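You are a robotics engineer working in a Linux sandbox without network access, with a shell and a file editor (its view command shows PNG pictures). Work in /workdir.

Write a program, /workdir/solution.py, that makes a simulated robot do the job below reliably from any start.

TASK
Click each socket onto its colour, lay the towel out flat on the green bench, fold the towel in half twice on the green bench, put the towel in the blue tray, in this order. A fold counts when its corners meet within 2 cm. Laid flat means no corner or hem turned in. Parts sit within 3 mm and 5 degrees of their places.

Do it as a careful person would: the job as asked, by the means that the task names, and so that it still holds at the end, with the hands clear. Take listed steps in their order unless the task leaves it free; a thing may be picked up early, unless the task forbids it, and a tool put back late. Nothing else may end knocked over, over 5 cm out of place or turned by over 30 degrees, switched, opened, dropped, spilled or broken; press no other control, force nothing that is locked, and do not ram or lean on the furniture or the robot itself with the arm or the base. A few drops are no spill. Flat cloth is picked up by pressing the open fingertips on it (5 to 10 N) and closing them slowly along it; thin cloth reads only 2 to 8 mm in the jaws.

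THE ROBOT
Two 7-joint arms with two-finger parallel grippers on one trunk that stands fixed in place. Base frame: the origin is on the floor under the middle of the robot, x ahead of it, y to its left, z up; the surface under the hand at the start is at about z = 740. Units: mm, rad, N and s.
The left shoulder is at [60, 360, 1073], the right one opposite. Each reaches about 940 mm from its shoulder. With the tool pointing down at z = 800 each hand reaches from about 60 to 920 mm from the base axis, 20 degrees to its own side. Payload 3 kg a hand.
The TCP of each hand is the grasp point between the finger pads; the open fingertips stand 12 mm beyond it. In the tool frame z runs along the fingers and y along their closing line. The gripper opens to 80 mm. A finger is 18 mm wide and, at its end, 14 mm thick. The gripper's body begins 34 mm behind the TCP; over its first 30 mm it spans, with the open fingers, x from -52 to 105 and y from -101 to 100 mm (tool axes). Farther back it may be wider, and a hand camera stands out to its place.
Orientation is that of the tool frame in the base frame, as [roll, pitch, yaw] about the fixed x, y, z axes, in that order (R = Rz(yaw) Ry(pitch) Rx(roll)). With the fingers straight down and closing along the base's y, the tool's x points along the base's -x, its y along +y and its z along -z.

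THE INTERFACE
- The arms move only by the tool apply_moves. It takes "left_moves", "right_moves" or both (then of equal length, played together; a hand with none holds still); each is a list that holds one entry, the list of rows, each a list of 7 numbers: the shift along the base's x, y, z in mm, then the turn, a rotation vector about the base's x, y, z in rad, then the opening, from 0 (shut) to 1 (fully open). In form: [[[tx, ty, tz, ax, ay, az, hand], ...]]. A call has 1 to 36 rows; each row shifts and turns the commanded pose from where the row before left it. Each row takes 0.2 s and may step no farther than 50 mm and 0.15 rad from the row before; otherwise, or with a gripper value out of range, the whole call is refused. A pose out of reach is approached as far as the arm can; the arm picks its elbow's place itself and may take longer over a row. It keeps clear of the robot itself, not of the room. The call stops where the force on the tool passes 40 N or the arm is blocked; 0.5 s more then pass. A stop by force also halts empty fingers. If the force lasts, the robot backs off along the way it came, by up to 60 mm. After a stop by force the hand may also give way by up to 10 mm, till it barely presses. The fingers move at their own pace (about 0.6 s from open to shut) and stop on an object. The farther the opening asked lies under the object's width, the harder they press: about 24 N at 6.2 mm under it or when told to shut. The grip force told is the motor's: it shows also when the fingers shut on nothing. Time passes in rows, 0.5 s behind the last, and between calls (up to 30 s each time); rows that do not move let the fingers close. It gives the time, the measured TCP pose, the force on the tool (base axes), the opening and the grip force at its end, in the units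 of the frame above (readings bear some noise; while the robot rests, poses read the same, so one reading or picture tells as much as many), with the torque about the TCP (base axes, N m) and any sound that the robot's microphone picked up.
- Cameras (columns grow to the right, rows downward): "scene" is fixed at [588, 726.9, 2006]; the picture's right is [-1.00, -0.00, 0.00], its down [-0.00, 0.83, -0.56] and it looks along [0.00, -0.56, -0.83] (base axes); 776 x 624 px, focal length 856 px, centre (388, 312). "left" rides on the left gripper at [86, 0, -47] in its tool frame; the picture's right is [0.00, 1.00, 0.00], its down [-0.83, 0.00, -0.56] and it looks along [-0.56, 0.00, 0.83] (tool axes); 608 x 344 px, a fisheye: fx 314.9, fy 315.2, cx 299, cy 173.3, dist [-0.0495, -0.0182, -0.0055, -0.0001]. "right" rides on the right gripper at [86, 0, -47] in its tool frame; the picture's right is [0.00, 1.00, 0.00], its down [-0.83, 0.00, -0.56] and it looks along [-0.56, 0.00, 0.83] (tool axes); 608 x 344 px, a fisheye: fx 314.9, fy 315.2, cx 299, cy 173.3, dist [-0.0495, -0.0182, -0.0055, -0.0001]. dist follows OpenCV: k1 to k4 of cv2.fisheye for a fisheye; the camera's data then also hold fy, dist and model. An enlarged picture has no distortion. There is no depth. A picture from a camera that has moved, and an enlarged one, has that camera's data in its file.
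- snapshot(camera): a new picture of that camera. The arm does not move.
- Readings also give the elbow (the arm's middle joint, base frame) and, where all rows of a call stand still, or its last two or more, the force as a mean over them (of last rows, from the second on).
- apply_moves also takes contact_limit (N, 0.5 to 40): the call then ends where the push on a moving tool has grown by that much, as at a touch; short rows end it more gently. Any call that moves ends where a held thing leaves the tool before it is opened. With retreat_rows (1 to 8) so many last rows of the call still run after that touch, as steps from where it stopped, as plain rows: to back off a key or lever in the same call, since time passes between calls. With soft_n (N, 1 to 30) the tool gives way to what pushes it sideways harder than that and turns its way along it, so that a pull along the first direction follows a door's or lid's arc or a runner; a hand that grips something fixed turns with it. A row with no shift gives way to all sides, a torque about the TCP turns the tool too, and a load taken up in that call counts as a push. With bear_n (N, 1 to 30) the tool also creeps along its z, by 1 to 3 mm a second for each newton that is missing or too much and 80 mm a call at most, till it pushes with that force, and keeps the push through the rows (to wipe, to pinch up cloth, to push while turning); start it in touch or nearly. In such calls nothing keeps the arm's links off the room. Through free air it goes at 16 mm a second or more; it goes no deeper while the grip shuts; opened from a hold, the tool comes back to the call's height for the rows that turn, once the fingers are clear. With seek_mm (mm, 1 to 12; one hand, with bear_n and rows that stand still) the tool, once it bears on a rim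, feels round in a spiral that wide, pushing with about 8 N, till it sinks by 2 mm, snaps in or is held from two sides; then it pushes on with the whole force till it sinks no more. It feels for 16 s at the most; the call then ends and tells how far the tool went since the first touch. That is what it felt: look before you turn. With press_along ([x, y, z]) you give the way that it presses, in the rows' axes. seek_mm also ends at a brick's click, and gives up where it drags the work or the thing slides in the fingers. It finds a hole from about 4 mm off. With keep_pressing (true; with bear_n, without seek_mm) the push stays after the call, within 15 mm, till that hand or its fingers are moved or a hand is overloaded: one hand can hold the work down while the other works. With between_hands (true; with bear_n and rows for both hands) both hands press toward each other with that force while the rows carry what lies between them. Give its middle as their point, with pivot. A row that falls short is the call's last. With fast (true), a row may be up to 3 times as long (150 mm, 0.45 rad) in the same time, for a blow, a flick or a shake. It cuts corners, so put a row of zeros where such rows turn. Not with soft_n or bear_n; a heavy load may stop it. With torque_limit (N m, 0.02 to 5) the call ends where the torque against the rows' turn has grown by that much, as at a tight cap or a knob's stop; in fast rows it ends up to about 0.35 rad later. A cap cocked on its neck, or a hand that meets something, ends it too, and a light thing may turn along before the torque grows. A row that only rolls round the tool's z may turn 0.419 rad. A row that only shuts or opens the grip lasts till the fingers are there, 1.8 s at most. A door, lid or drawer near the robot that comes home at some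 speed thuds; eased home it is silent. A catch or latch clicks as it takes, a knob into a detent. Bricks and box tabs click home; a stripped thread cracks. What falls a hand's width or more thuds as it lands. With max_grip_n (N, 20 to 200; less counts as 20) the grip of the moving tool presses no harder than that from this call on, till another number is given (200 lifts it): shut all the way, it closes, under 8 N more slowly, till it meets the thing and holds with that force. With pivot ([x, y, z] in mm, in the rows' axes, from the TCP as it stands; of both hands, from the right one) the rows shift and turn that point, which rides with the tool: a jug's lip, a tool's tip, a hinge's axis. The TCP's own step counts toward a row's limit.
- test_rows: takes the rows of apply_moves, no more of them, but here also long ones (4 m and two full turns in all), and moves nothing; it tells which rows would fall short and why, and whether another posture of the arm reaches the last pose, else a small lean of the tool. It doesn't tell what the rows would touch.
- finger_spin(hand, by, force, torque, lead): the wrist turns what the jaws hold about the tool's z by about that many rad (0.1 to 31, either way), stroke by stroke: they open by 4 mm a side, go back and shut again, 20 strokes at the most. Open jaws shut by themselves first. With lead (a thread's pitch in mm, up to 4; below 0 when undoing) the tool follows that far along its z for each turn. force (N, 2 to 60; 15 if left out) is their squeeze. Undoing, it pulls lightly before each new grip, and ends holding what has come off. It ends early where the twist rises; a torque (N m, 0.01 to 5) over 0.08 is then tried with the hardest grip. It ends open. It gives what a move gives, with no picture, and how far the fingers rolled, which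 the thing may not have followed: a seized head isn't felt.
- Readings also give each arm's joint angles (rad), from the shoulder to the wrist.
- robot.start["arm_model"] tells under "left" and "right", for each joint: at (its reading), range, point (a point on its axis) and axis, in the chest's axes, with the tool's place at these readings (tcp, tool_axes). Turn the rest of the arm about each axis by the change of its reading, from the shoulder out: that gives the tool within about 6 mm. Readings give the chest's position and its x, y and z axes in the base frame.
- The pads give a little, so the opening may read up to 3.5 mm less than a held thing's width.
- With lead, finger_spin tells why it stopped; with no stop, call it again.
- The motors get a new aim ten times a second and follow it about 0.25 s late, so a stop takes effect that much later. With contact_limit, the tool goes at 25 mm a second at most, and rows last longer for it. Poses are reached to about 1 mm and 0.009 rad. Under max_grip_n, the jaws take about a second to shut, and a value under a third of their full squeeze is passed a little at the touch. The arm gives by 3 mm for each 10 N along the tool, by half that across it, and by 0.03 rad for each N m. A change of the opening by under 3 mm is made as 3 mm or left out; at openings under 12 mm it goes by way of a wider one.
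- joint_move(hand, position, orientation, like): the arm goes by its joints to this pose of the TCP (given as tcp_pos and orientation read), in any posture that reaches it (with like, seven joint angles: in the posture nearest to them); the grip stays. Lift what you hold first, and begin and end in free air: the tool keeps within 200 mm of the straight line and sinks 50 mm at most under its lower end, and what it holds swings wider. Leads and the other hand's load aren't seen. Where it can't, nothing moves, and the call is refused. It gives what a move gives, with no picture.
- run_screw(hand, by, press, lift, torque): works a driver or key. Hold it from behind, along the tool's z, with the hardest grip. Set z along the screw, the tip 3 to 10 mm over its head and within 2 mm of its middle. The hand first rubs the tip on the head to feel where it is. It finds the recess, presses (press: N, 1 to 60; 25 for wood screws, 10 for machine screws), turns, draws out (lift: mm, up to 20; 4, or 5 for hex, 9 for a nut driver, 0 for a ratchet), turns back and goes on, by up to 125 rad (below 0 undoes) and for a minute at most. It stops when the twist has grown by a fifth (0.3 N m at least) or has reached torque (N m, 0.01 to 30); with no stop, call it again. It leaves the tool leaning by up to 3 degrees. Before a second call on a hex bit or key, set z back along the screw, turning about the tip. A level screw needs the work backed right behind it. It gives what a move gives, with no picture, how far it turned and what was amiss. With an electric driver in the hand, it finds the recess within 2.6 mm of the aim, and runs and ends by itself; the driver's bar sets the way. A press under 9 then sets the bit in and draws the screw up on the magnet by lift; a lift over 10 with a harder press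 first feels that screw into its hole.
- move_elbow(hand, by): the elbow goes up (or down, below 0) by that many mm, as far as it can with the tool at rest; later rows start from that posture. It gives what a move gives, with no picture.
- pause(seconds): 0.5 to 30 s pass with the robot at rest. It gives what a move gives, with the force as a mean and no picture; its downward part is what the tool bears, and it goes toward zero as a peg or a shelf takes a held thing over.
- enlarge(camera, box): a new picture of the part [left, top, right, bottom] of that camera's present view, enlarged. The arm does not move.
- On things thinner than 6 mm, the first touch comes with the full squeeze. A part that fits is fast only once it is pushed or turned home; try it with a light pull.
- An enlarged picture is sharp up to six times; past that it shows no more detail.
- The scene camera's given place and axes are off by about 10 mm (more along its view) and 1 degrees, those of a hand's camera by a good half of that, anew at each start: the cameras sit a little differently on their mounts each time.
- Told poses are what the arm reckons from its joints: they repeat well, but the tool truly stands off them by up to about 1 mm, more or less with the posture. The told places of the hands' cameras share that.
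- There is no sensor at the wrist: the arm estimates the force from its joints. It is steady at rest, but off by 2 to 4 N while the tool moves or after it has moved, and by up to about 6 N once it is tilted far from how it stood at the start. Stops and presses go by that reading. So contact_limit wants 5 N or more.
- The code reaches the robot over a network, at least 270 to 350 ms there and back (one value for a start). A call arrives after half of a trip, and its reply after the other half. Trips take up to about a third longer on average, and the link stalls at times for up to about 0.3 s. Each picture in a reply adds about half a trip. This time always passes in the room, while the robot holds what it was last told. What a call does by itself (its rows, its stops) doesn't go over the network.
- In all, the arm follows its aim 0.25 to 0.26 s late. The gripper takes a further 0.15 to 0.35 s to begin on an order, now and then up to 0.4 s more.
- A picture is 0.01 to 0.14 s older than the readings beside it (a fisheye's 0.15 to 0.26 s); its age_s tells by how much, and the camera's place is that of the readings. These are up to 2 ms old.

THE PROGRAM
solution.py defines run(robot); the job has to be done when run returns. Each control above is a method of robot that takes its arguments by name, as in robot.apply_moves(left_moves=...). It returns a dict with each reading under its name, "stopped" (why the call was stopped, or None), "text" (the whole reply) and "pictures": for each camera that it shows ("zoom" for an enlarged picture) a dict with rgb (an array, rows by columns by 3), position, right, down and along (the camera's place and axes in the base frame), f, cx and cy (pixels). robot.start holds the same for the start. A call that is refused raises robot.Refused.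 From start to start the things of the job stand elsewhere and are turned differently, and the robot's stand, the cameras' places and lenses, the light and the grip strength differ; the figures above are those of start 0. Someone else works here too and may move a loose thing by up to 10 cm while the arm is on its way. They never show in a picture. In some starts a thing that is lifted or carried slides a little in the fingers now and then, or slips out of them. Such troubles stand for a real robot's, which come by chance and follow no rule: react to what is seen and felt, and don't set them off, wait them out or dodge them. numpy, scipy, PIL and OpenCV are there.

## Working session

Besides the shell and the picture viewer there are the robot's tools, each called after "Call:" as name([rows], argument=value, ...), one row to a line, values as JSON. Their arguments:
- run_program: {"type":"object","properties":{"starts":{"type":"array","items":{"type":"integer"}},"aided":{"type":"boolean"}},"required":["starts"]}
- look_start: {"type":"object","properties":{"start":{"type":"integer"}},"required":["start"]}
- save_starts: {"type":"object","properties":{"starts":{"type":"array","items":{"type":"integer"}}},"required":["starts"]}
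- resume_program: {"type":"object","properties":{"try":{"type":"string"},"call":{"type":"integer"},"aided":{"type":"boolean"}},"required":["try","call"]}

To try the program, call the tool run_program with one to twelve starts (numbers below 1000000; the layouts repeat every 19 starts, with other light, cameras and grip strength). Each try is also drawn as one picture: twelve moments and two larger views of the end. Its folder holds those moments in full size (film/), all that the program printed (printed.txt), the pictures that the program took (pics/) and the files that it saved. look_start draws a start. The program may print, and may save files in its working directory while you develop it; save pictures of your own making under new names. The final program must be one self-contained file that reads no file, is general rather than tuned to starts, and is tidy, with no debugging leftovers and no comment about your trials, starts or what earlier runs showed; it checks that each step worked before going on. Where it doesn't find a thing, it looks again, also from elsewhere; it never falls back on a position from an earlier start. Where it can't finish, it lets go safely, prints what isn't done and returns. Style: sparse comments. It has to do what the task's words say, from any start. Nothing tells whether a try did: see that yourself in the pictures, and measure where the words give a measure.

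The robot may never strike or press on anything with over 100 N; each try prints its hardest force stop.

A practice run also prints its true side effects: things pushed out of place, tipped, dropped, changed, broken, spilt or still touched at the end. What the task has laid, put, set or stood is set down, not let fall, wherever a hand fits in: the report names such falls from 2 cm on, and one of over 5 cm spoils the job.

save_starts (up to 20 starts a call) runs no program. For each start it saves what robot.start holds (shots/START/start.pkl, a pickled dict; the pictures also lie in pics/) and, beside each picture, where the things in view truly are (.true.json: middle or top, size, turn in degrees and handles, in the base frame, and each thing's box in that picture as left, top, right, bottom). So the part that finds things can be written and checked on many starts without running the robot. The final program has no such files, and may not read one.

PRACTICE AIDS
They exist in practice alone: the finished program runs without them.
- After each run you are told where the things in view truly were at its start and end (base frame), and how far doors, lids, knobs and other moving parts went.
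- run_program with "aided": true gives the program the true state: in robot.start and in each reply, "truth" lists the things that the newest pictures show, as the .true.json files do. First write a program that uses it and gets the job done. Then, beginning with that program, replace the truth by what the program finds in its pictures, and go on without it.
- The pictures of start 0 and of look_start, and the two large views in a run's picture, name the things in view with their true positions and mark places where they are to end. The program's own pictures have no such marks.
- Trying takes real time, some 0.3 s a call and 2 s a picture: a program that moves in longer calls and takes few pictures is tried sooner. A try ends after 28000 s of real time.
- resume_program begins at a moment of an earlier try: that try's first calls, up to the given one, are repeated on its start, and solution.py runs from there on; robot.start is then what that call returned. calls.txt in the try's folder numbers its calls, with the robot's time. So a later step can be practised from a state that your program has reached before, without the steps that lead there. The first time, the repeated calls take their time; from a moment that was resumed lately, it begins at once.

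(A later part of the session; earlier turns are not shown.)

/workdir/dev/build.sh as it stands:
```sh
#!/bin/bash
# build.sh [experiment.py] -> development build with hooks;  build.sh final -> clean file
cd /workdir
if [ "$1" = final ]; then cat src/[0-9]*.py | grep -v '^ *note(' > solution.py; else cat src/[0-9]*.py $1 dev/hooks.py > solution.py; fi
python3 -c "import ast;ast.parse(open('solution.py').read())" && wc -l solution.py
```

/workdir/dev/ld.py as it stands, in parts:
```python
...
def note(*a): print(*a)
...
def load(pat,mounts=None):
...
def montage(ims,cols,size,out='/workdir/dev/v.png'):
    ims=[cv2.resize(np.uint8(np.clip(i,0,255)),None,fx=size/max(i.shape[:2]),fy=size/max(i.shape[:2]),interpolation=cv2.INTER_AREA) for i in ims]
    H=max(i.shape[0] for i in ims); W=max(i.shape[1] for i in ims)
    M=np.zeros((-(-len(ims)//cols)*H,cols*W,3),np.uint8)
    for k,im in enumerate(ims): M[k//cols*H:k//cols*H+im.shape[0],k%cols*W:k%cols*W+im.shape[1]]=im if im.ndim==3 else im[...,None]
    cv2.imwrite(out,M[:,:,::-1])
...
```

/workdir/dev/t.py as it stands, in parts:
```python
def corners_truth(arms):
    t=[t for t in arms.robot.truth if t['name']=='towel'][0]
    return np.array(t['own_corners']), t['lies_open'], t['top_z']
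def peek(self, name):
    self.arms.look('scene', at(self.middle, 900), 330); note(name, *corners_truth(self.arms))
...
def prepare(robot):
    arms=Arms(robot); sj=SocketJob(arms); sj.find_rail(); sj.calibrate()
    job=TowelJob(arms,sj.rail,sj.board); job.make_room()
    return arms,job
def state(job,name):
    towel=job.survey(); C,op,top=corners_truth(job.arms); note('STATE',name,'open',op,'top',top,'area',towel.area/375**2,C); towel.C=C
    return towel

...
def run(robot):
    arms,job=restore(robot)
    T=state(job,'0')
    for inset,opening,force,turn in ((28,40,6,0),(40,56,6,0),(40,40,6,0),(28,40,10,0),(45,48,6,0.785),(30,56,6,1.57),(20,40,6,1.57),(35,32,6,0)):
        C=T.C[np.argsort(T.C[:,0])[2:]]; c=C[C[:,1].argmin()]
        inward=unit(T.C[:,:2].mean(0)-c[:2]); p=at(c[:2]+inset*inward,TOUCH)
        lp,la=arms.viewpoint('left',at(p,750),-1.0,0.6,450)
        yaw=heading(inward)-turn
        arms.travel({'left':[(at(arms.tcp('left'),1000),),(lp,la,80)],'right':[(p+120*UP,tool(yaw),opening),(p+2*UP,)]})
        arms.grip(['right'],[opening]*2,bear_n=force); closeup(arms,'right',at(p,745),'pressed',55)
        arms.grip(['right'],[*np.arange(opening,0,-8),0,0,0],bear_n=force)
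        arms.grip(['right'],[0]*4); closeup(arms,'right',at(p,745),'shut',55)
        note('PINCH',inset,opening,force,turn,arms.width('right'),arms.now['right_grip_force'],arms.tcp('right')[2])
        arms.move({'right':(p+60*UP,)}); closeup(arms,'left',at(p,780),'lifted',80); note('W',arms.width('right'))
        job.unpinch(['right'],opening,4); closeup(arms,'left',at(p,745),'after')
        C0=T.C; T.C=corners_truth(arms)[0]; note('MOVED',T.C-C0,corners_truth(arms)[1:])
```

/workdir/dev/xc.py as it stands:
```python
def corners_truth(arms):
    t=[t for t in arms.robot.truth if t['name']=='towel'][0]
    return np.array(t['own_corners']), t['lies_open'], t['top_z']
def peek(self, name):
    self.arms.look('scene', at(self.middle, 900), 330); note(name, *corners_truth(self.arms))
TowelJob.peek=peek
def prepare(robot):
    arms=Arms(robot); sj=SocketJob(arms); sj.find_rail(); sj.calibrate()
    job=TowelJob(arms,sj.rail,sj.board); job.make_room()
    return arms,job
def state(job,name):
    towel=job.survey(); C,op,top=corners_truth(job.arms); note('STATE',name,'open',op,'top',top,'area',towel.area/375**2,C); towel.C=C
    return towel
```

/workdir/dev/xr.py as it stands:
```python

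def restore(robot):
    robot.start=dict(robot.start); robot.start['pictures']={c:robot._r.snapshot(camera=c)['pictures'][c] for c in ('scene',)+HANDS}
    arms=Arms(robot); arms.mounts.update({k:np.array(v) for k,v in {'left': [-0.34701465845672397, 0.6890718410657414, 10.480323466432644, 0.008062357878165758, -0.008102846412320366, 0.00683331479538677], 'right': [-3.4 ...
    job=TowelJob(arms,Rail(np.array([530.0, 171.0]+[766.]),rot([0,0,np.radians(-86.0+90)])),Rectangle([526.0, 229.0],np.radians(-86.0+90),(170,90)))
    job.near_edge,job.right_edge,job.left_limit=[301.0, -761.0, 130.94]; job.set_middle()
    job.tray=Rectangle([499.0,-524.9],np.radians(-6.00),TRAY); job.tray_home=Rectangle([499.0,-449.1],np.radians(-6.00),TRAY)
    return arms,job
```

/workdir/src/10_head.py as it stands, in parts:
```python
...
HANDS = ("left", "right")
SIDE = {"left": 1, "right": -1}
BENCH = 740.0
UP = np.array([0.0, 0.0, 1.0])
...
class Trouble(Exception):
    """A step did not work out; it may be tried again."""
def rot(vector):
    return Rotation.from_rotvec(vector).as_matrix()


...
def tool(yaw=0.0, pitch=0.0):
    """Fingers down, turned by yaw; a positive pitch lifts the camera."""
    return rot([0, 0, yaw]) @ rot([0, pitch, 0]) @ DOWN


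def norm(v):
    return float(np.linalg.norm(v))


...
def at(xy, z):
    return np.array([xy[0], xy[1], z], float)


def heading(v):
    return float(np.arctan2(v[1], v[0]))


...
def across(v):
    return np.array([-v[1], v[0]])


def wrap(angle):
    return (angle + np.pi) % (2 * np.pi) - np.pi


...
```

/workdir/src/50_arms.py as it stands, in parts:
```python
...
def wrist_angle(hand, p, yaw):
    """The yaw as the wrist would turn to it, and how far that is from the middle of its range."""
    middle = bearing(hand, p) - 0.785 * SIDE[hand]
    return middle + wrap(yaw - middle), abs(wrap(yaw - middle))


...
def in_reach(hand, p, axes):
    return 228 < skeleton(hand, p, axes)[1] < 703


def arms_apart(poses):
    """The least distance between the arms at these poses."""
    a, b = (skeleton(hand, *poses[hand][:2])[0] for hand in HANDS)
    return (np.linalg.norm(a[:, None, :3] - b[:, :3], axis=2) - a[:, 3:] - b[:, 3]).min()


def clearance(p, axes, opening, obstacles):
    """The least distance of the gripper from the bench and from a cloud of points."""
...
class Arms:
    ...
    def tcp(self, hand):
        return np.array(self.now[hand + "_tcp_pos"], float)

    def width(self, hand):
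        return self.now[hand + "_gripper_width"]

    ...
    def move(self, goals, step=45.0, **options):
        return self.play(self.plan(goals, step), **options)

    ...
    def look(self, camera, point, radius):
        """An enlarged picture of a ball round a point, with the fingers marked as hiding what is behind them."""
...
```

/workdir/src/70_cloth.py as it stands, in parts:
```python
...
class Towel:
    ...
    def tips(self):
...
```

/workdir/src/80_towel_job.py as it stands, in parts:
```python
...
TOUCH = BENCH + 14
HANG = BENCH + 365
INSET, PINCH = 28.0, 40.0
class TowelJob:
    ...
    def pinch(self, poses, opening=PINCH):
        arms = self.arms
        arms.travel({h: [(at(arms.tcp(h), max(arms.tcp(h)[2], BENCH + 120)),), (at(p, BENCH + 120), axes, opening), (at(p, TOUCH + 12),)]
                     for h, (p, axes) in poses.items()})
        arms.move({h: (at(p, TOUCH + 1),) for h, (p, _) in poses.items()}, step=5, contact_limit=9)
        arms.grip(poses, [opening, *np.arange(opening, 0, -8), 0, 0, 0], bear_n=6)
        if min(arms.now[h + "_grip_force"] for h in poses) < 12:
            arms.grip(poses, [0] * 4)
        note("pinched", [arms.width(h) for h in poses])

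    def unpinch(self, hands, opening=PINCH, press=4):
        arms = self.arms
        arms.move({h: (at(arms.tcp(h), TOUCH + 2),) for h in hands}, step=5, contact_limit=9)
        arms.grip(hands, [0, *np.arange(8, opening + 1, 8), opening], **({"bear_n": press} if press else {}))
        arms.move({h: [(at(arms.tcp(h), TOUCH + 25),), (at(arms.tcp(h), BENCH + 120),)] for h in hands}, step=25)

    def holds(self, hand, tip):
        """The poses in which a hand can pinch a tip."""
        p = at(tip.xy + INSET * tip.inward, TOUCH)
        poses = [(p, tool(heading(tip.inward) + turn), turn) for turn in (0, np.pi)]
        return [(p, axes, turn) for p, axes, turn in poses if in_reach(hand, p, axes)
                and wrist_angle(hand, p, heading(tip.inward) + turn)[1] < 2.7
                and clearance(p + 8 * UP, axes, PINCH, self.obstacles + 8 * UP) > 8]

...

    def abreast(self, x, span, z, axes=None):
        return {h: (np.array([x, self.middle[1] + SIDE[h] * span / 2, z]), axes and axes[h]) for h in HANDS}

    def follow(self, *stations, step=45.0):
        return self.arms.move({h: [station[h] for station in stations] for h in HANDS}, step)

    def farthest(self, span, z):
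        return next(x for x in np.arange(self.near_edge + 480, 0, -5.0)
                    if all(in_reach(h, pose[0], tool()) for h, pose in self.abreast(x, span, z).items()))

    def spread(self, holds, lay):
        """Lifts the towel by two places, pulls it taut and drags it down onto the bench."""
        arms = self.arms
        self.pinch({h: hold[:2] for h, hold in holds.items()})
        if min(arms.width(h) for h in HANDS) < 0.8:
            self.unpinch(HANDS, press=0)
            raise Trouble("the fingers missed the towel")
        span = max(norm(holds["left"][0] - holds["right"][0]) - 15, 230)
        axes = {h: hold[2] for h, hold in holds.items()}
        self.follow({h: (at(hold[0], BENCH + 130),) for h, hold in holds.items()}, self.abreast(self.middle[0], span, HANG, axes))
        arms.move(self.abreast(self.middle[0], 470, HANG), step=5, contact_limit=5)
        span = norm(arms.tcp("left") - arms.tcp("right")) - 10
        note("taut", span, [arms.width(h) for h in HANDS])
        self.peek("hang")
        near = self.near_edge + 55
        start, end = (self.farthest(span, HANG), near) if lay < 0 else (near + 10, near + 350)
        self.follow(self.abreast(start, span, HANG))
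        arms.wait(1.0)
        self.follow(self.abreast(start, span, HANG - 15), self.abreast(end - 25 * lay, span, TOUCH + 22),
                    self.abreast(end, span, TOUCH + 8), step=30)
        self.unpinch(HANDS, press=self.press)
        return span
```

View /workdir/dev/v.png

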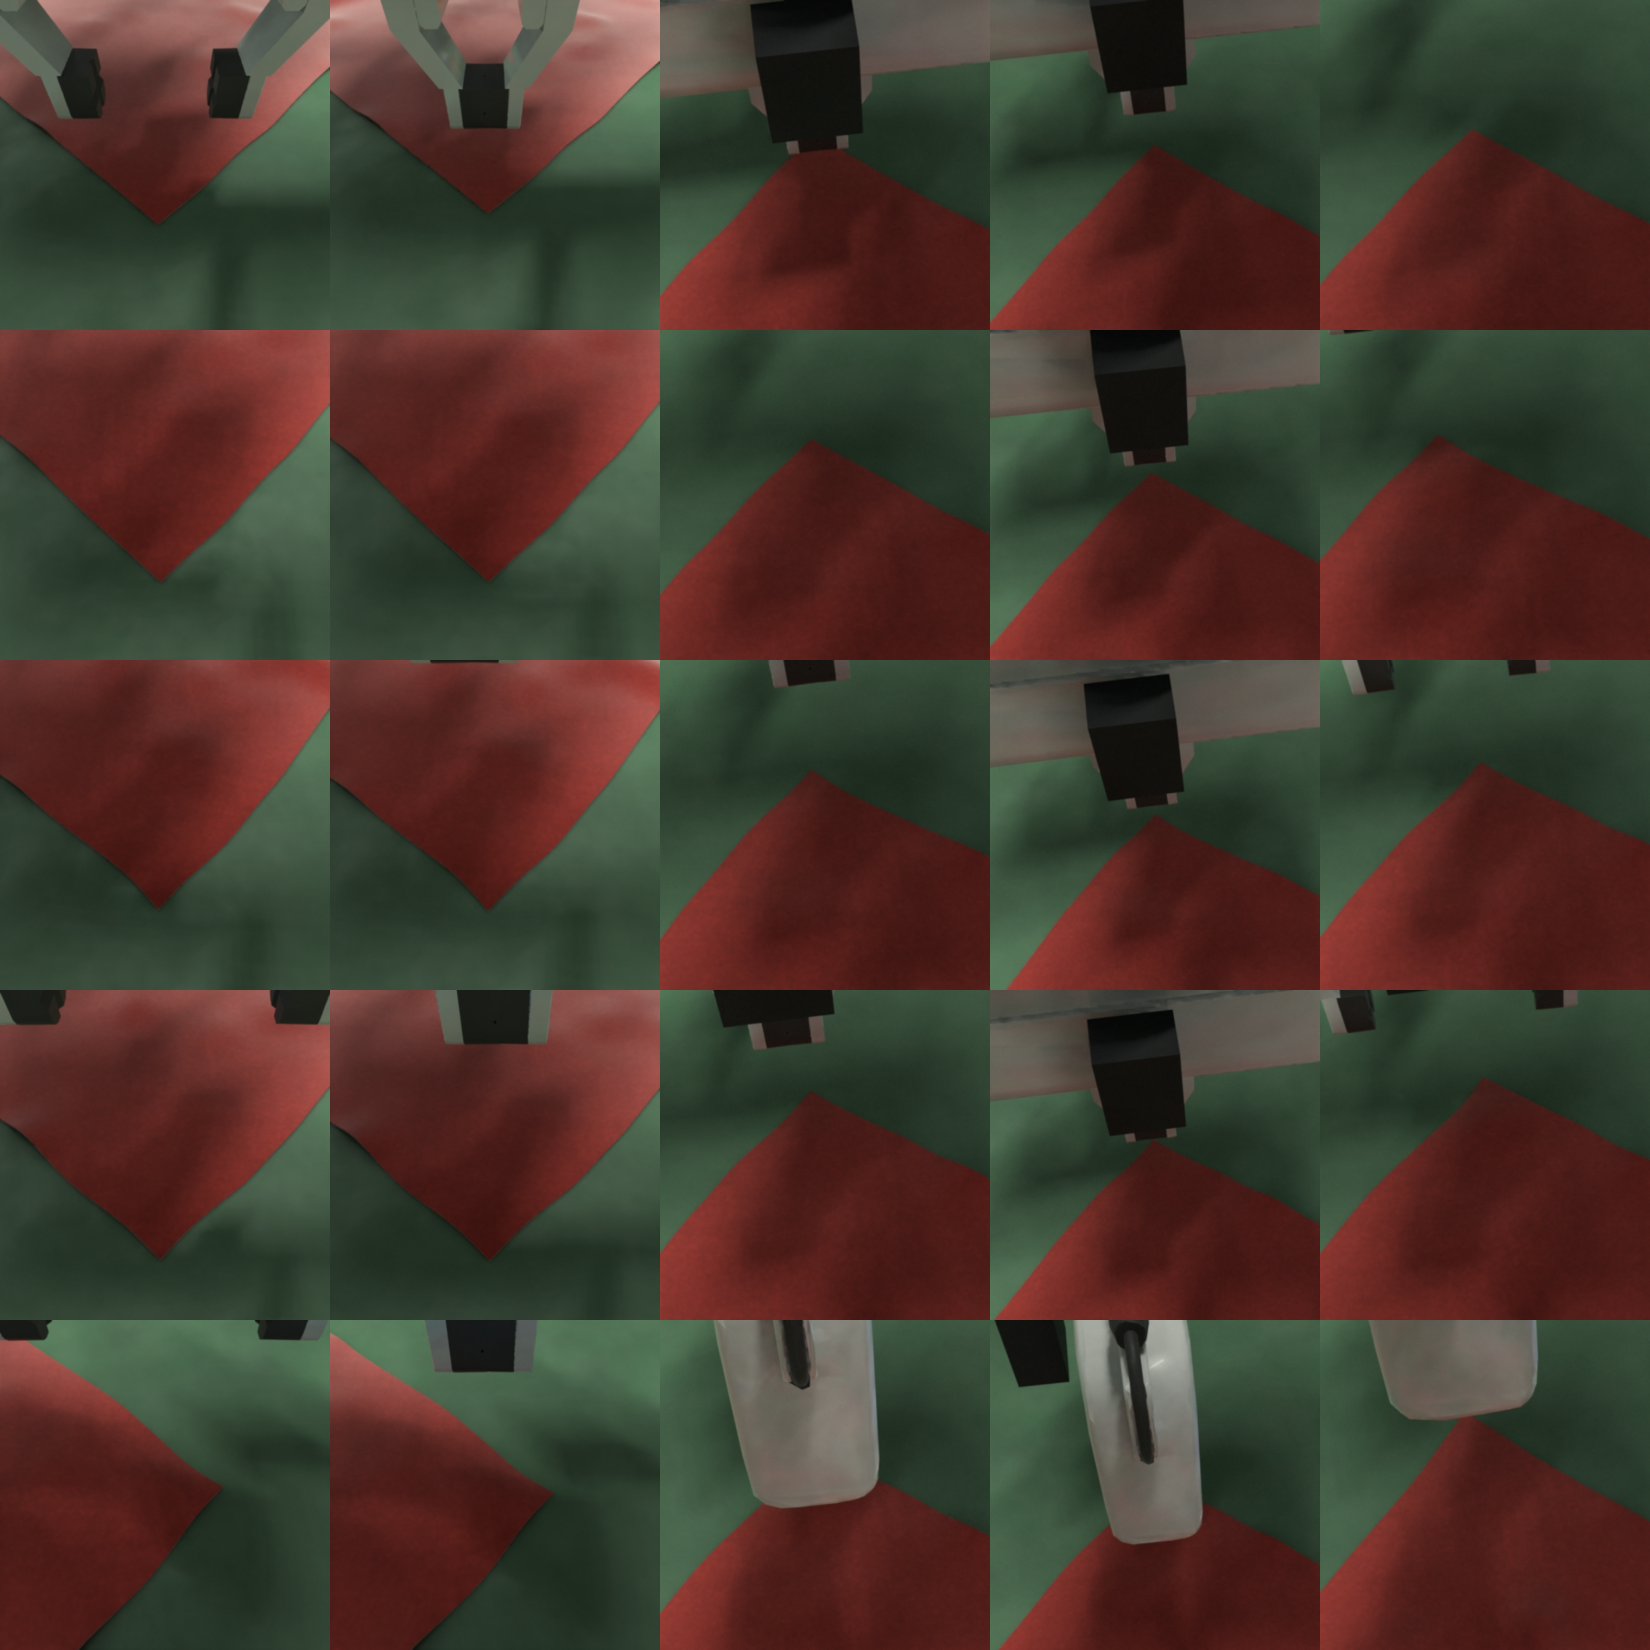

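```bash
cd /workdir; sed -i "s/lp,la=arms.viewpoint('left',at(p,750),-1.0,0.6,450)/lp,la=at((520,40),950),tool(-1.2,0.3)/" dev/x5.py; cat dev/xc.py dev/xr.py dev/x5.py > dev/t.py; dev/build.sh dev/t.py
```

```text
1456 solution.py
```

Call:
resume_program(try="012_start8", call=110, aided=true)

```text
start 8: the program ran to its end; ended at 457 s after 105 calls; force stops 0; side effects: towel tray was pushed out of place; picture: runs/015_start8/film.png
truly, at the start (base frame, mm): socket rail middle [530.0, 171.0, 763.0], turned -86.0 degrees; banded socket middle [654.0, 311.0, 768.0], turned -67.0 degrees; banded socket middle [584.0, 243.0, 768.0], turned -169.0 degrees; banded socket middle [455.0, 341.0, 749.0], turned 173.0 degrees; banded socket middle [523.0, 311.0, 768.0], turned 80.0 degrees; banded socket middle [414.0, 241.0, 768.0], turned -178.0 degrees; banded socket middle [468.0, 245.0, 768.0], turned -106.0 degrees; banded socket middle [537.0, 247.0, 768.0], turned -105.0 degrees; banded socket middle [363.0, 229.0, 768.0], turned 33.0 degrees; towel middle [508.0, -52.0, 761.0], its own corners [[525.0, -86.0, 741.0], [611.0, -30.0, 751.0], [531.0, 43.0, 741.0], [410.0, -160.0, 741.0]], 25% lying open; green bench top [720.0, -110.0, 740.0], turned -90.0 degrees; towel tray top [496.0, -450.0, 744.0], turned -96.0 degrees; socket board middle [526.0, 229.0, 746.0], turned -86.0 degrees; blue tray middle [496.0, -450.0, 755.0], turned -96.0 degrees
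truly, at the end (base frame, mm): socket rail middle [530.0, 171.0, 763.0], turned -86.0 degrees; banded socket middle [654.0, 311.0, 768.0], turned -67.0 degrees; banded socket middle [584.0, 243.0, 768.0], turned -169.0 degrees; banded socket middle [455.0, 341.0, 749.0], turned 173.0 degrees; banded socket middle [523.0, 311.0, 768.0], turned 80.0 degrees; banded socket middle [414.0, 241.0, 768.0], turned -178.0 degrees; banded socket middle [468.0, 245.0, 768.0], turned -106.0 degrees; banded socket middle [537.0, 247.0, 768.0], turned -105.0 degrees; banded socket middle [363.0, 229.0, 768.0], turned 33.0 degrees; towel middle [538.0, -187.0, 743.0], its own corners [[700.0, -361.0, 749.0], [707.0, -13.0, 741.0], [369.0, -16.0, 741.0], [435.0, -342.0, 747.0]], 80% lying open; green bench top [720.0, -110.0, 740.0], turned -90.0 degrees; towel tray top [497.0, -525.0, 744.0], turned -96.0 degrees; blue tray middle [497.0, -525.0, 755.0], turned -96.0 degrees; socket board middle [526.0, 229.0, 746.0], turned -86.0 degrees; orange t-shirt middle [1017.0, -483.0, 786.0], its own corners (two of the hem, then the upper outer ends) [[918.0, -440.0, 742.0], [950.0, -459.0, 741.0], [920.0, -523.0, 770.0], [920.0, -509.0, 744.0]], the middle of its top edge [1075.0, -505.0, 819.0], 12% lying open
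```

```bash
cd /workdir; grep -E "^(STATE|PINCH|W |MOVED|Trouble)" runs/015_start8/log.txt | cut -c1-200;  python3 - <<'EOF'
exec(open('/workdir/dev/ld.py').read())
ims=[v.img[::-1,::-1] for v in load('015_start8/v*closeup')]
montage(ims,8,250)
EOF
```

```text
STATE 0 open 0.84 top 769.00 area 0.85 [[654.0,-313.0,741.0],[651.0,62.0,741.0],[324.0,46.0,741.0],[368.0,-290.0,742.0]]
PINCH 28 40 6 0 2.20 44.20 754.00
W 2.20
MOVED [[1.0,-6.0,3.0],[10.0,-19.0,0.0],[0.0,-1.0,0.0],[5.0,1.0,4.0]] (0.83 765.00)
PINCH 40 56 6 0 2.60 44.10 754.20
W 2.60
MOVED [[6.0,-6.0,5.0],[5.0,-16.0,0.0],[4.0,-3.0,0.0],[14.0,-2.0,1.0]] (0.80 762.00)
PINCH 40 40 6 0 2.30 34.90 754.30
W 2.30
MOVED [[-15.0,-12.0,-7.0],[4.0,-6.0,0.0],[5.0,-4.0,0.0],[0.0,-2.0,0.0]] (0.80 762.00)
PINCH 28 40 10 0 2.50 43.90 754.20
W 2.50
MOVED [[8.0,1.0,13.0],[3.0,-5.0,0.0],[3.0,-2.0,0.0],[0.0,0.0,0.0]] (0.79 764.00)
PINCH 45 48 6 0.79 3.20 44.00 754.20
W 3.20
MOVED [[1.0,-10.0,-9.0],[3.0,0.0,0.0],[4.0,-16.0,0.0],[21.0,-15.0,0.0]] (0.78 766.00)
PINCH 30 56 6 1.57 2.90 43.70 753.80
W 2.90
MOVED [[5.0,-16.0,-4.0],[26.0,-24.0,0.0],[24.0,-28.0,0.0],[21.0,-26.0,0.0]] (0.78 765.00)
PINCH 20 40 6 1.57 11.80 38.10 754.20
W 11.60
MOVED [[-5.0,7.0,-1.0],[2.0,-2.0,0.0],[2.0,-3.0,0.0],[4.0,-4.0,0.0]] (0.77 772.00)
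PINCH 35 32 6 0 0.00 25.10 755.10
W 0.00
MOVED [[45.0,-6.0,8.0],[3.0,-3.0,0.0],[3.0,-5.0,0.0],[2.0,-4.0,0.0]] (0.80 763.00)
```

View /workdir/dev/v.png

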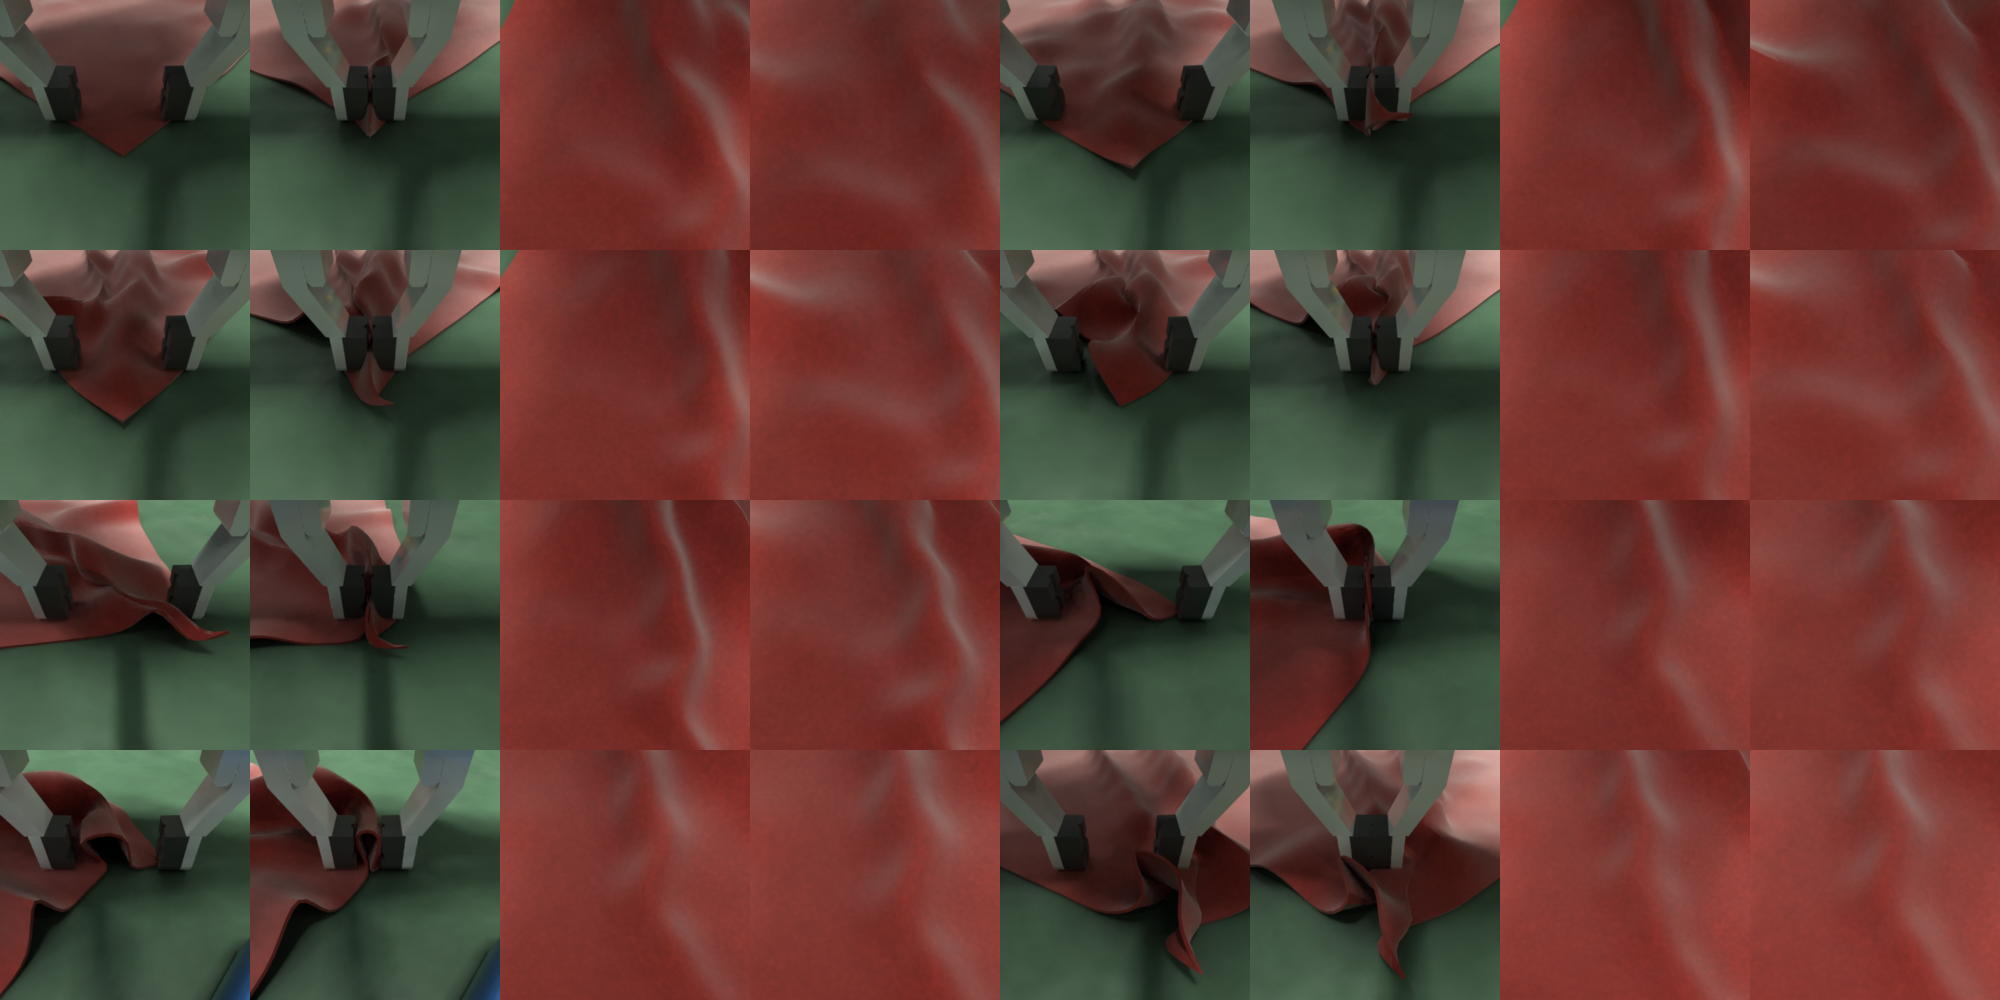

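```bash
cd /workdir; python3 - <<'EOF'
s=open('/workdir/src/80_towel_job.py').read()
a=s.index("    def holds(self, hand, tip):"); b=s.index("    def abreast(")
s=s[:a]+'''    def can_pinch(self, hand, p, yaw):
        return (in_reach(hand, p, tool(yaw)) and wrist_angle(hand, p, yaw)[1] < 2.7
                and clearance(p + 8 * UP, tool(yaw), self.opening, self.obstacles + 8 * UP) > 8)

    def plan_spread(self, towel, tips):
        """How to take two tips, one to a hand: the poses at the pinch, the final axes, and the way to lay along x."""
        line = tips["left"].xy - tips["right"].xy
        swing = wrap(np.pi / 2 - heading(line))
        if abs(swing) > 1.9:
            return None
        lay = 1 if (towel.middle - tips["right"].xy) @ across(line) > 0 else -1
        choices = {hand: [] for hand in HANDS}
        a, b, closing, self.opening = self.style
        for hand, tip in tips.items():
            side = SIDE[hand]
            turn = swing + wrap(heading([-lay, -side]) - heading(tip.inward) - swing)
            p = at(tip.xy, TOUCH) + rot(-turn * UP) @ [-lay * a, -side * b, 0]
            for flip in (0, np.pi):
                yaw = heading([-lay * np.cos(closing), -side * np.sin(closing)]) + flip - turn
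                final = wrist_angle(hand, p, yaw)[0] + turn
                angle, strain = wrist_angle(hand, self.middle + [0, 150 * side], final)
                if self.can_pinch(hand, p, yaw) and abs(angle - final) < 0.1 and strain < 2.45:
                    choices[hand].append((p, tool(yaw), tool(final)))
        for pair in product(*choices.values()):
            if arms_apart(dict(zip(HANDS, pair))) > 30:
                return dict(zip(HANDS, pair)), lay
        return None

'''+s[b:]
a=s.index("    def spread(self, holds, lay):")
s=s[:a]+'''    def spread(self, holds, lay):
        """Lifts the towel by two places, pulls it taut and drags it down onto the bench."""
        arms = self.arms
        self.pinch({h: hold[:2] for h, hold in holds.items()}, self.opening)
        if min(arms.width(h) for h in HANDS) < 0.8:
            self.unpinch(HANDS, self.opening, press=4)
            raise Trouble("the fingers missed the towel")
        span = max(norm(holds["left"][0] - holds["right"][0]) - 45, 230)
        axes = {h: hold[2] for h, hold in holds.items()}
        self.follow({h: (at(hold[0], BENCH + 100),) for h, hold in holds.items()}, self.abreast(self.middle[0], span, HANG, axes))
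        arms.move(self.abreast(self.middle[0], 490, HANG), step=5, contact_limit=5)
        span = norm(arms.tcp("left") - arms.tcp("right")) - self.slack
        note("taut", span + self.slack, [arms.width(h) for h in HANDS])
        near = self.near_edge + 50
        start, end = (self.farthest(span, HANG), near) if lay < 0 else (near + 10, near + 370)
        self.follow(self.abreast(start, span, HANG))
        self.peek("hang")
        if self.ending == "back":
            self.follow(self.abreast(start, span, HANG - 15), self.abreast(end + 12 * lay, span, TOUCH + 40),
                        self.abreast(end, span, TOUCH + 8), step=30)
        else:
            self.follow(self.abreast(start, span, HANG - 15), self.abreast(end - 25 * lay, span, TOUCH + 22),
                        self.abreast(end, span, TOUCH + 8), step=30)
        self.unpinch(HANDS, self.opening, press=self.press)
        return span


'''
s=s.replace("HANG = BENCH + 365","HANG = BENCH + 385")
s=s.replace('''        if min(arms.now[h + "_grip_force"] for h in poses) < 12:''','''        note([arms.look(h, arms.tcp(h), 55).name for h in poses if arms.width(h) < 0.8])
        if min(arms.now[h + "_grip_force"] for h in poses) < 12:''')
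open('/workdir/src/80_towel_job.py','w').write(s)
EOF
cat > dev/x4.py <<'EOF'
STYLES={'diag28':(20,20,0.785,40),'diag20':(14,14,0.785,30),'x15':(15,15,1.571,40),'x24':(24,18,1.571,36),'y24':(15,24,0,36),'tip':(13,13,-0.785,44),'diag38':(27,27,0.785,48)}
def square_errors(C):
    return np.round(np.linalg.norm(C[:,:2]-np.roll(C[:,:2],-1,0),axis=1))
def run(robot):
    arms,job=prepare(robot)
    rng=np.random.default_rng(int(abs(arms.mounts['left'][0])*1e5)); held=(); fails=0
    for n in range(15):
        towel=state(job,n); C,op,top=corners_truth(arms); tips=towel.tips()
        for t in tips:
            d=np.linalg.norm(C[:,:2]-t.xy,axis=1); t.label=d.argmin() if d.min()<18 else None
            t.clean=d.min()<7 and C[d.argmin(),2]<744 and abs(t.angle-1.65)<0.25
        note('sides',square_errors(C),[(t.label,t.angle) for t in tips if t.label is not None])
        if n==14: break
        name=str(rng.choice(list(STYLES)[:6])) if op>0.7 and fails<2 else str(rng.choice(['diag38','diag38','tip','diag28']))
        job.style=STYLES[name]; job.press=int(rng.choice([0,4])); job.ending=str(rng.choice(['back','drag'])); job.slack=int(rng.choice([10,25]))
        pairs=[]
        for a,c in permutations(tips,2):
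            d=norm(a.xy-c.xy); k=(a.label is not None)+(c.label is not None)
            v=k+d/400+(0 if k<2 else (2 if (a.label-c.label)%2 else -1.6))+0.3*(a.xy-c.xy)[1]/d+0.6*(a.clean+0+c.clean)-0.3*((a.label in held)+(c.label in held))+0.5*fails*rng.random()
            if d>170: pairs.append((v,a,c))
        plan=None
        for v,a,c in sorted(pairs,key=lambda p:-p[0]):
            plan=job.plan_spread(towel,{'left':a,'right':c})
            if plan: break
        if not plan: note('NO PLAN'); fails+=1; continue
        note('##',name,job.press,job.ending,job.slack,a.label,c.label,a.clean,c.clean,plan[1])
        try: job.spread(*plan); held=(a.label,c.label); fails=0
        except Trouble as e: note('TROUBLE',e); fails+=1
EOF
cat dev/xc.py dev/x4.py > dev/t.py; dev/build.sh dev/t.py
```

```text
1461 solution.py
```

Call:
run_program(starts=[4,8,9,12,13,15,17], aided=true)

```text
start 4: the program ran to its end; ended at 467 s after 206 calls; force stops 7, the hardest at 46 N; side effects: towel tray was pushed out of place; picture: runs/016_start4/film.png
truly, at the start (base frame, mm): socket rail middle [569.0, 243.0, 763.0], turned -87.0 degrees; banded socket middle [532.0, 304.0, 768.0], turned 173.0 degrees; banded socket middle [628.0, 431.0, 748.0], turned 1.0 degrees; banded socket middle [425.0, 311.0, 768.0], turned -70.0 degrees; banded socket middle [446.0, 351.0, 768.0], turned -159.0 degrees; banded socket middle [721.0, 376.0, 768.0], turned -176.0 degrees; banded socket middle [406.0, 359.0, 768.0], turned -88.0 degrees; banded socket middle [606.0, 336.0, 768.0], turned -67.0 degrees; banded socket middle [547.0, 383.0, 768.0], turned 80.0 degrees; towel middle [607.0, -27.0, 760.0], its own corners [[644.0, -54.0, 741.0], [656.0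, 58.0, 755.0], [557.0, 36.0, 741.0], [592.0, -166.0, 741.0]], 25% lying open; green bench top [770.0, -10.0, 740.0], turned -90.0 degrees; towel tray top [612.0, -366.0, 744.0], turned -97.0 degrees; socket board middle [566.0, 301.0, 746.0], turned -87.0 degrees; blue tray middle [612.0, -366.0, 755.0], turned -97.0 degrees
truly, at the end (base frame, mm): socket rail middle [569.0, 243.0, 763.0], turned -87.0 degrees; banded socket middle [532.0, 304.0, 768.0], turned 173.0 degrees; banded socket middle [628.0, 431.0, 748.0], turned 1.0 degrees; banded socket middle [425.0, 311.0, 768.0], turned -70.0 degrees; banded socket middle [446.0, 351.0, 768.0], turned -159.0 degrees; banded socket middle [721.0, 376.0, 768.0], turned -176.0 degrees; banded socket middle [406.0, 359.0, 768.0], turned -88.0 degrees; banded socket middle [606.0, 336.0, 768.0], turned -67.0 degrees; banded socket middle [547.0, 383.0, 768.0], turned 80.0 degrees; towel middle [524.0, -103.0, 743.0], its own corners [[645.0, -334.0, 747.0], [712.0, 10.0, 741.0], [421.0, 120.0, 748.0], [391.0, -194.0, 742.0]], 82% lying open; green bench top [770.0, -10.0, 740.0], turned -90.0 degrees; towel tray top [614.0, -476.0, 744.0], turned -97.0 degrees; socket board middle [566.0, 301.0, 746.0], turned -87.0 degrees

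start 8: the program ran to its end; ended at 232 s after 145 calls; force stops 0; side effects: shop towel on the floor; towel tray was pushed out of place; picture: runs/016_start8/film.png
truly, at the start (base frame, mm): socket rail middle [530.0, 171.0, 763.0], turned -86.0 degrees; banded socket middle [654.0, 311.0, 768.0], turned -67.0 degrees; banded socket middle [584.0, 243.0, 768.0], turned -169.0 degrees; banded socket middle [455.0, 341.0, 749.0], turned 173.0 degrees; banded socket middle [523.0, 311.0, 768.0], turned 80.0 degrees; banded socket middle [414.0, 241.0, 768.0], turned -178.0 degrees; banded socket middle [468.0, 245.0, 768.0], turned -106.0 degrees; banded socket middle [537.0, 247.0, 768.0], turned -105.0 degrees; banded socket middle [363.0, 229.0, 768.0], turned 33.0 degrees; towel middle [508.0, -52.0, 761.0], its own corners [[525.0, -86.0, 741.0], [611.0, -30.0, 751.0], [531.0, 43.0, 741.0], [410.0, -160.0, 741.0]], 25% lying open; green bench top [720.0, -110.0, 740.0], turned -90.0 degrees; towel tray top [496.0, -450.0, 744.0], turned -96.0 degrees; socket board middle [526.0, 229.0, 746.0], turned -86.0 degrees; blue tray middle [496.0, -450.0, 755.0], turned -96.0 degrees
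truly, at the end (base frame, mm): socket rail middle [530.0, 171.0, 763.0], turned -86.0 degrees; banded socket middle [654.0, 311.0, 768.0], turned -67.0 degrees; banded socket middle [584.0, 243.0, 768.0], turned -169.0 degrees; banded socket middle [455.0, 341.0, 749.0], turned 173.0 degrees; banded socket middle [523.0, 311.0, 768.0], turned 80.0 degrees; banded socket middle [414.0, 241.0, 768.0], turned -178.0 degrees; banded socket middle [468.0, 245.0, 768.0], turned -106.0 degrees; banded socket middle [537.0, 247.0, 768.0], turned -105.0 degrees; banded socket middle [363.0, 229.0, 768.0], turned 33.0 degrees; towel middle [287.0, -104.0, 24.0], its own corners [[121.0, -89.0, 47.0], [345.0, 49.0, 24.0], [321.0, -84.0, 1.0], [370.0, -297.0, 12.0]], 37% lying open; green bench top [720.0, -110.0, 740.0], turned -90.0 degrees; towel tray top [498.0, -525.0, 744.0], turned -96.0 degrees

start 9: the program ran to its end; ended at 658 s after 264 calls; force stops 0; side effects: towel tray was pushed out of place; picture: runs/016_start9/film.png
truly, at the start (base frame, mm): socket rail middle [515.0, 162.0, 763.0], turned -90.0 degrees; banded socket middle [601.0, 255.0, 768.0], turned -66.0 degrees; banded socket middle [554.0, 277.0, 768.0], turned -36.0 degrees; banded socket middle [400.0, 320.0, 756.0], turned -65.0 degrees; banded socket middle [564.0, 229.0, 768.0], turned 78.0 degrees; banded socket middle [351.0, 224.0, 768.0], turned -71.0 degrees; banded socket middle [345.0, 343.0, 752.0], turned 11.0 degrees; banded socket middle [349.0, 269.0, 768.0], turned -40.0 degrees; banded socket middle [439.0, 229.0, 768.0], turned 147.0 degrees; towel middle [526.0, -78.0, 761.0], its own corners [[551.0, -105.0, 741.0], [603.0, -2.0, 745.0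], [491.0, -9.0, 741.0], [490.0, -202.0, 741.0]], 22% lying open; green bench top [720.0, -110.0, 740.0], turned -90.0 degrees; towel tray top [498.0, -428.0, 744.0], turned -95.0 degrees; socket board middle [515.0, 220.0, 746.0], turned -90.0 degrees; blue tray middle [498.0, -428.0, 755.0], turned -95.0 degrees
truly, at the end (base frame, mm): socket rail middle [515.0, 162.0, 763.0], turned -90.0 degrees; banded socket middle [601.0, 255.0, 768.0], turned -66.0 degrees; banded socket middle [554.0, 277.0, 768.0], turned -36.0 degrees; banded socket middle [400.0, 320.0, 756.0], turned -65.0 degrees; banded socket middle [564.0, 229.0, 768.0], turned 78.0 degrees; banded socket middle [351.0, 224.0, 768.0], turned -71.0 degrees; banded socket middle [345.0, 343.0, 752.0], turned 11.0 degrees; banded socket middle [349.0, 269.0, 768.0], turned -40.0 degrees; banded socket middle [439.0, 229.0, 768.0], turned 147.0 degrees; towel middle [501.0, -125.0, 742.0], its own corners [[648.0, -309.0, 741.0], [652.0, 50.0, 746.0], [322.0, 53.0, 741.0], [337.0, -290.0, 741.0]], 92% lying open; green bench top [720.0, -110.0, 740.0], turned -90.0 degrees; towel tray top [498.0, -523.0, 744.0], turned -95.0 degrees; socket board middle [515.0, 220.0, 746.0], turned -90.0 degrees

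start 12: the program ran to its end; ended at 651 s after 260 calls; force stops 2, the hardest at 40 N; side effects: towel tray was pushed out of place; picture: runs/016_start12/film.png
truly, at the start (base frame, mm): socket rail middle [565.0, 262.0, 763.0], turned -90.0 degrees; banded socket middle [462.0, 336.0, 768.0], turned 36.0 degrees; banded socket middle [661.0, 420.0, 756.0], turned 141.0 degrees; banded socket middle [523.0, 403.0, 768.0], turned -17.0 degrees; banded socket middle [564.0, 388.0, 768.0], turned 135.0 degrees; banded socket middle [674.0, 348.0, 768.0], turned -11.0 degrees; banded socket middle [501.0, 340.0, 768.0], turned 178.0 degrees; banded socket middle [592.0, 338.0, 768.0], turned 162.0 degrees; banded socket middle [474.0, 450.0, 754.0], turned 6.0 degrees; towel middle [560.0, 15.0, 761.0], its own corners [[579.0, -23.0, 741.0], [658.0, 60.0, 743.0], [544.0, 85.0, 741.0], [452.0, -111.0, 741.0]], 29% lying open; green bench top [770.0, -10.0, 740.0], turned -90.0 degrees; towel tray top [566.0, -374.0, 744.0], turned -56.0 degrees; socket board middle [565.0, 320.0, 746.0], turned -90.0 degrees; blue tray middle [566.0, -374.0, 755.0], turned -56.0 degrees
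truly, at the end (base frame, mm): socket rail middle [565.0, 262.0, 763.0], turned -90.0 degrees; banded socket middle [462.0, 336.0, 768.0], turned 36.0 degrees; banded socket middle [661.0, 420.0, 756.0], turned 141.0 degrees; banded socket middle [523.0, 403.0, 768.0], turned -17.0 degrees; banded socket middle [564.0, 388.0, 768.0], turned 135.0 degrees; banded socket middle [674.0, 348.0, 768.0], turned -11.0 degrees; banded socket middle [501.0, 340.0, 768.0], turned 178.0 degrees; banded socket middle [592.0, 338.0, 768.0], turned 162.0 degrees; banded socket middle [474.0, 450.0, 754.0], turned 6.0 degrees; towel middle [647.0, -13.0, 742.0], its own corners [[477.0, 188.0, 741.0], [499.0, -149.0, 743.0], [821.0, -193.0, 755.0], [826.0, 146.0, 741.0]], 93% lying open; green bench top [770.0, -10.0, 740.0], turned -90.0 degrees; towel tray top [565.0, -456.0, 744.0], turned -56.0 degrees; socket board middle [565.0, 320.0, 746.0], turned -90.0 degrees

start 13: the program ran to its end; ended at 593 s after 266 calls; force stops 0; side effects: towel tray was pushed out of place; picture: runs/016_start13/film.png
truly, at the start (base frame, mm): socket rail middle [567.0, 266.0, 763.0], turned -88.0 degrees; banded socket middle [473.0, 328.0, 768.0], turned -43.0 degrees; banded socket middle [581.0, 314.0, 768.0], turned -178.0 degrees; banded socket middle [732.0, 360.0, 768.0], turned -90.0 degrees; banded socket middle [666.0, 349.0, 768.0], turned 136.0 degrees; banded socket middle [592.0, 442.0, 750.0], turned -162.0 degrees; banded socket middle [548.0, 406.0, 768.0], turned 83.0 degrees; banded socket middle [673.0, 403.0, 768.0], turned -176.0 degrees; banded socket middle [487.0, 453.0, 754.0], turned -169.0 degrees; towel middle [610.0, -14.0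, 761.0], its own corners [[638.0, -51.0, 741.0], [716.0, 42.0, 744.0], [564.0, 52.0, 741.0], [540.0, -132.0, 741.0]], 26% lying open; green bench top [770.0, -10.0, 740.0], turned -90.0 degrees; towel tray top [568.0, -329.0, 744.0], turned -104.0 degrees; blue tray middle [568.0, -329.0, 755.0], turned -104.0 degrees; socket board middle [565.0, 324.0, 746.0], turned -88.0 degrees
truly, at the end (base frame, mm): socket rail middle [567.0, 266.0, 763.0], turned -88.0 degrees; banded socket middle [473.0, 328.0, 768.0], turned -43.0 degrees; banded socket middle [611.0, 392.0, 768.0], turned -177.0 degrees; banded socket middle [732.0, 360.0, 768.0], turned -90.0 degrees; banded socket middle [666.0, 349.0, 768.0], turned 136.0 degrees; banded socket middle [592.0, 442.0, 750.0], turned -162.0 degrees; banded socket middle [548.0, 406.0, 768.0], turned 83.0 degrees; banded socket middle [673.0, 403.0, 768.0], turned -176.0 degrees; banded socket middle [487.0, 453.0, 754.0], turned -169.0 degrees; towel middle [640.0, -29.0, 742.0], its own corners [[492.0, -214.0, 741.0], [803.0, -206.0, 741.0], [831.0, 150.0, 746.0], [509.0, 157.0, 749.0]], 90% lying open; green bench top [770.0, -10.0, 740.0], turned -90.0 degrees; towel tray top [567.0, -441.0, 744.0], turned -104.0 degrees; socket board middle [565.0, 324.0, 746.0], turned -88.0 degrees

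start 15: the program ran to its end; ended at 593 s after 244 calls; force stops 1, the hardest at 40 N; side effects: towel tray was pushed out of place; picture: runs/016_start15/film.png
truly, at the start (base frame, mm): socket rail middle [510.0, 170.0, 763.0], turned -88.0 degrees; banded socket middle [435.0, 252.0, 768.0], turned 125.0 degrees; banded socket middle [565.0, 310.0, 768.0], turned -26.0 degrees; banded socket middle [656.0, 300.0, 768.0], turned 79.0 degrees; banded socket middle [500.0, 230.0, 768.0], turned -178.0 degrees; banded socket middle [604.0, 309.0, 768.0], turned 171.0 degrees; banded socket middle [383.0, 235.0, 768.0], turned 156.0 degrees; banded socket middle [571.0, 231.0, 768.0], turned -100.0 degrees; banded socket middle [380.0, 283.0, 768.0], turned 177.0 degrees; towel middle [521.0, -100.0, 762.0], its own corners [[556.0, -117.0, 741.0], [562.0, 12.0, 753.0], [452.0, -23.0, 741.0], [521.0, -249.0, 743.0]], 25% lying open; green bench top [720.0, -110.0, 740.0], turned -90.0 degrees; towel tray top [551.0, -476.0, 744.0], turned -97.0 degrees; socket board middle [508.0, 228.0, 746.0], turned -88.0 degrees; blue tray middle [551.0, -476.0, 755.0], turned -97.0 degrees
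truly, at the end (base frame, mm): socket rail middle [510.0, 170.0, 763.0], turned -88.0 degrees; banded socket middle [435.0, 252.0, 768.0], turned 125.0 degrees; banded socket middle [565.0, 310.0, 768.0], turned -26.0 degrees; banded socket middle [656.0, 300.0, 768.0], turned 79.0 degrees; banded socket middle [500.0, 230.0, 768.0], turned -178.0 degrees; banded socket middle [604.0, 309.0, 768.0], turned 171.0 degrees; banded socket middle [383.0, 235.0, 768.0], turned 156.0 degrees; banded socket middle [571.0, 231.0, 768.0], turned -100.0 degrees; banded socket middle [380.0, 283.0, 768.0], turned 177.0 degrees; towel middle [580.0, -128.0, 742.0], its own corners [[752.0, 58.0, 741.0], [397.0, 55.0, 745.0], [408.0, -312.0, 754.0], [756.0, -292.0, 741.0]], 95% lying open; green bench top [720.0, -110.0, 740.0], turned -90.0 degrees; towel tray top [550.0, -526.0, 744.0], turned -97.0 degrees; socket board middle [508.0, 228.0, 746.0], turned -88.0 degrees

start 17: the program ran to its end; ended at 372 s after 172 calls; force stops 1, the hardest at 40 N; side effects: towel tray was pushed out of place; picture: runs/016_start17/film.png
truly, at the start (base frame, mm): socket rail middle [504.0, 252.0, 763.0], turned -92.0 degrees; banded socket middle [517.0, 322.0, 768.0], turned -40.0 degrees; banded socket middle [434.0, 360.0, 768.0], turned 19.0 degrees; banded socket middle [396.0, 328.0, 768.0], turned -27.0 degrees; banded socket middle [389.0, 387.0, 768.0], turned 73.0 degrees; banded socket middle [478.0, 347.0, 768.0], turned 81.0 degrees; banded socket middle [436.0, 312.0, 768.0], turned 86.0 degrees; banded socket middle [613.0, 440.0, 753.0], turned 163.0 degrees; banded socket middle [348.0, 394.0, 768.0], turned 88.0 degrees; towel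 middle [555.0, -10.0, 761.0], its own corners [[595.0, -40.0, 741.0], [623.0, 81.0, 742.0], [509.0, 64.0, 741.0], [540.0, -153.0, 741.0]], 25% lying open; green bench top [720.0, -10.0, 740.0], turned -90.0 degrees; towel tray top [560.0, -373.0, 744.0], turned -80.0 degrees; socket board middle [507.0, 310.0, 746.0], turned -92.0 degrees; blue tray middle [560.0, -373.0, 755.0], turned -80.0 degrees
truly, at the end (base frame, mm): socket rail middle [504.0, 252.0, 763.0], turned -92.0 degrees; banded socket middle [517.0, 322.0, 768.0], turned -40.0 degrees; banded socket middle [434.0, 360.0, 768.0], turned 19.0 degrees; banded socket middle [396.0, 328.0, 768.0], turned -27.0 degrees; banded socket middle [389.0, 387.0, 768.0], turned 73.0 degrees; banded socket middle [478.0, 347.0, 768.0], turned 81.0 degrees; banded socket middle [436.0, 312.0, 768.0], turned 86.0 degrees; banded socket middle [613.0, 440.0, 753.0], turned 163.0 degrees; banded socket middle [348.0, 394.0, 768.0], turned 88.0 degrees; towel middle [515.0, 161.0, 755.0], its own corners [[614.0, 168.0, 752.0], [323.0, 206.0, 750.0], [638.0, 162.0, 765.0], [543.0, 146.0, 743.0]], 27% lying open; green bench top [720.0, -10.0, 740.0], turned -90.0 degrees; towel tray top [559.0, -447.0, 744.0], turned -80.0 degrees; socket board middle [507.0, 310.0, 746.0], turned -92.0 degrees
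```

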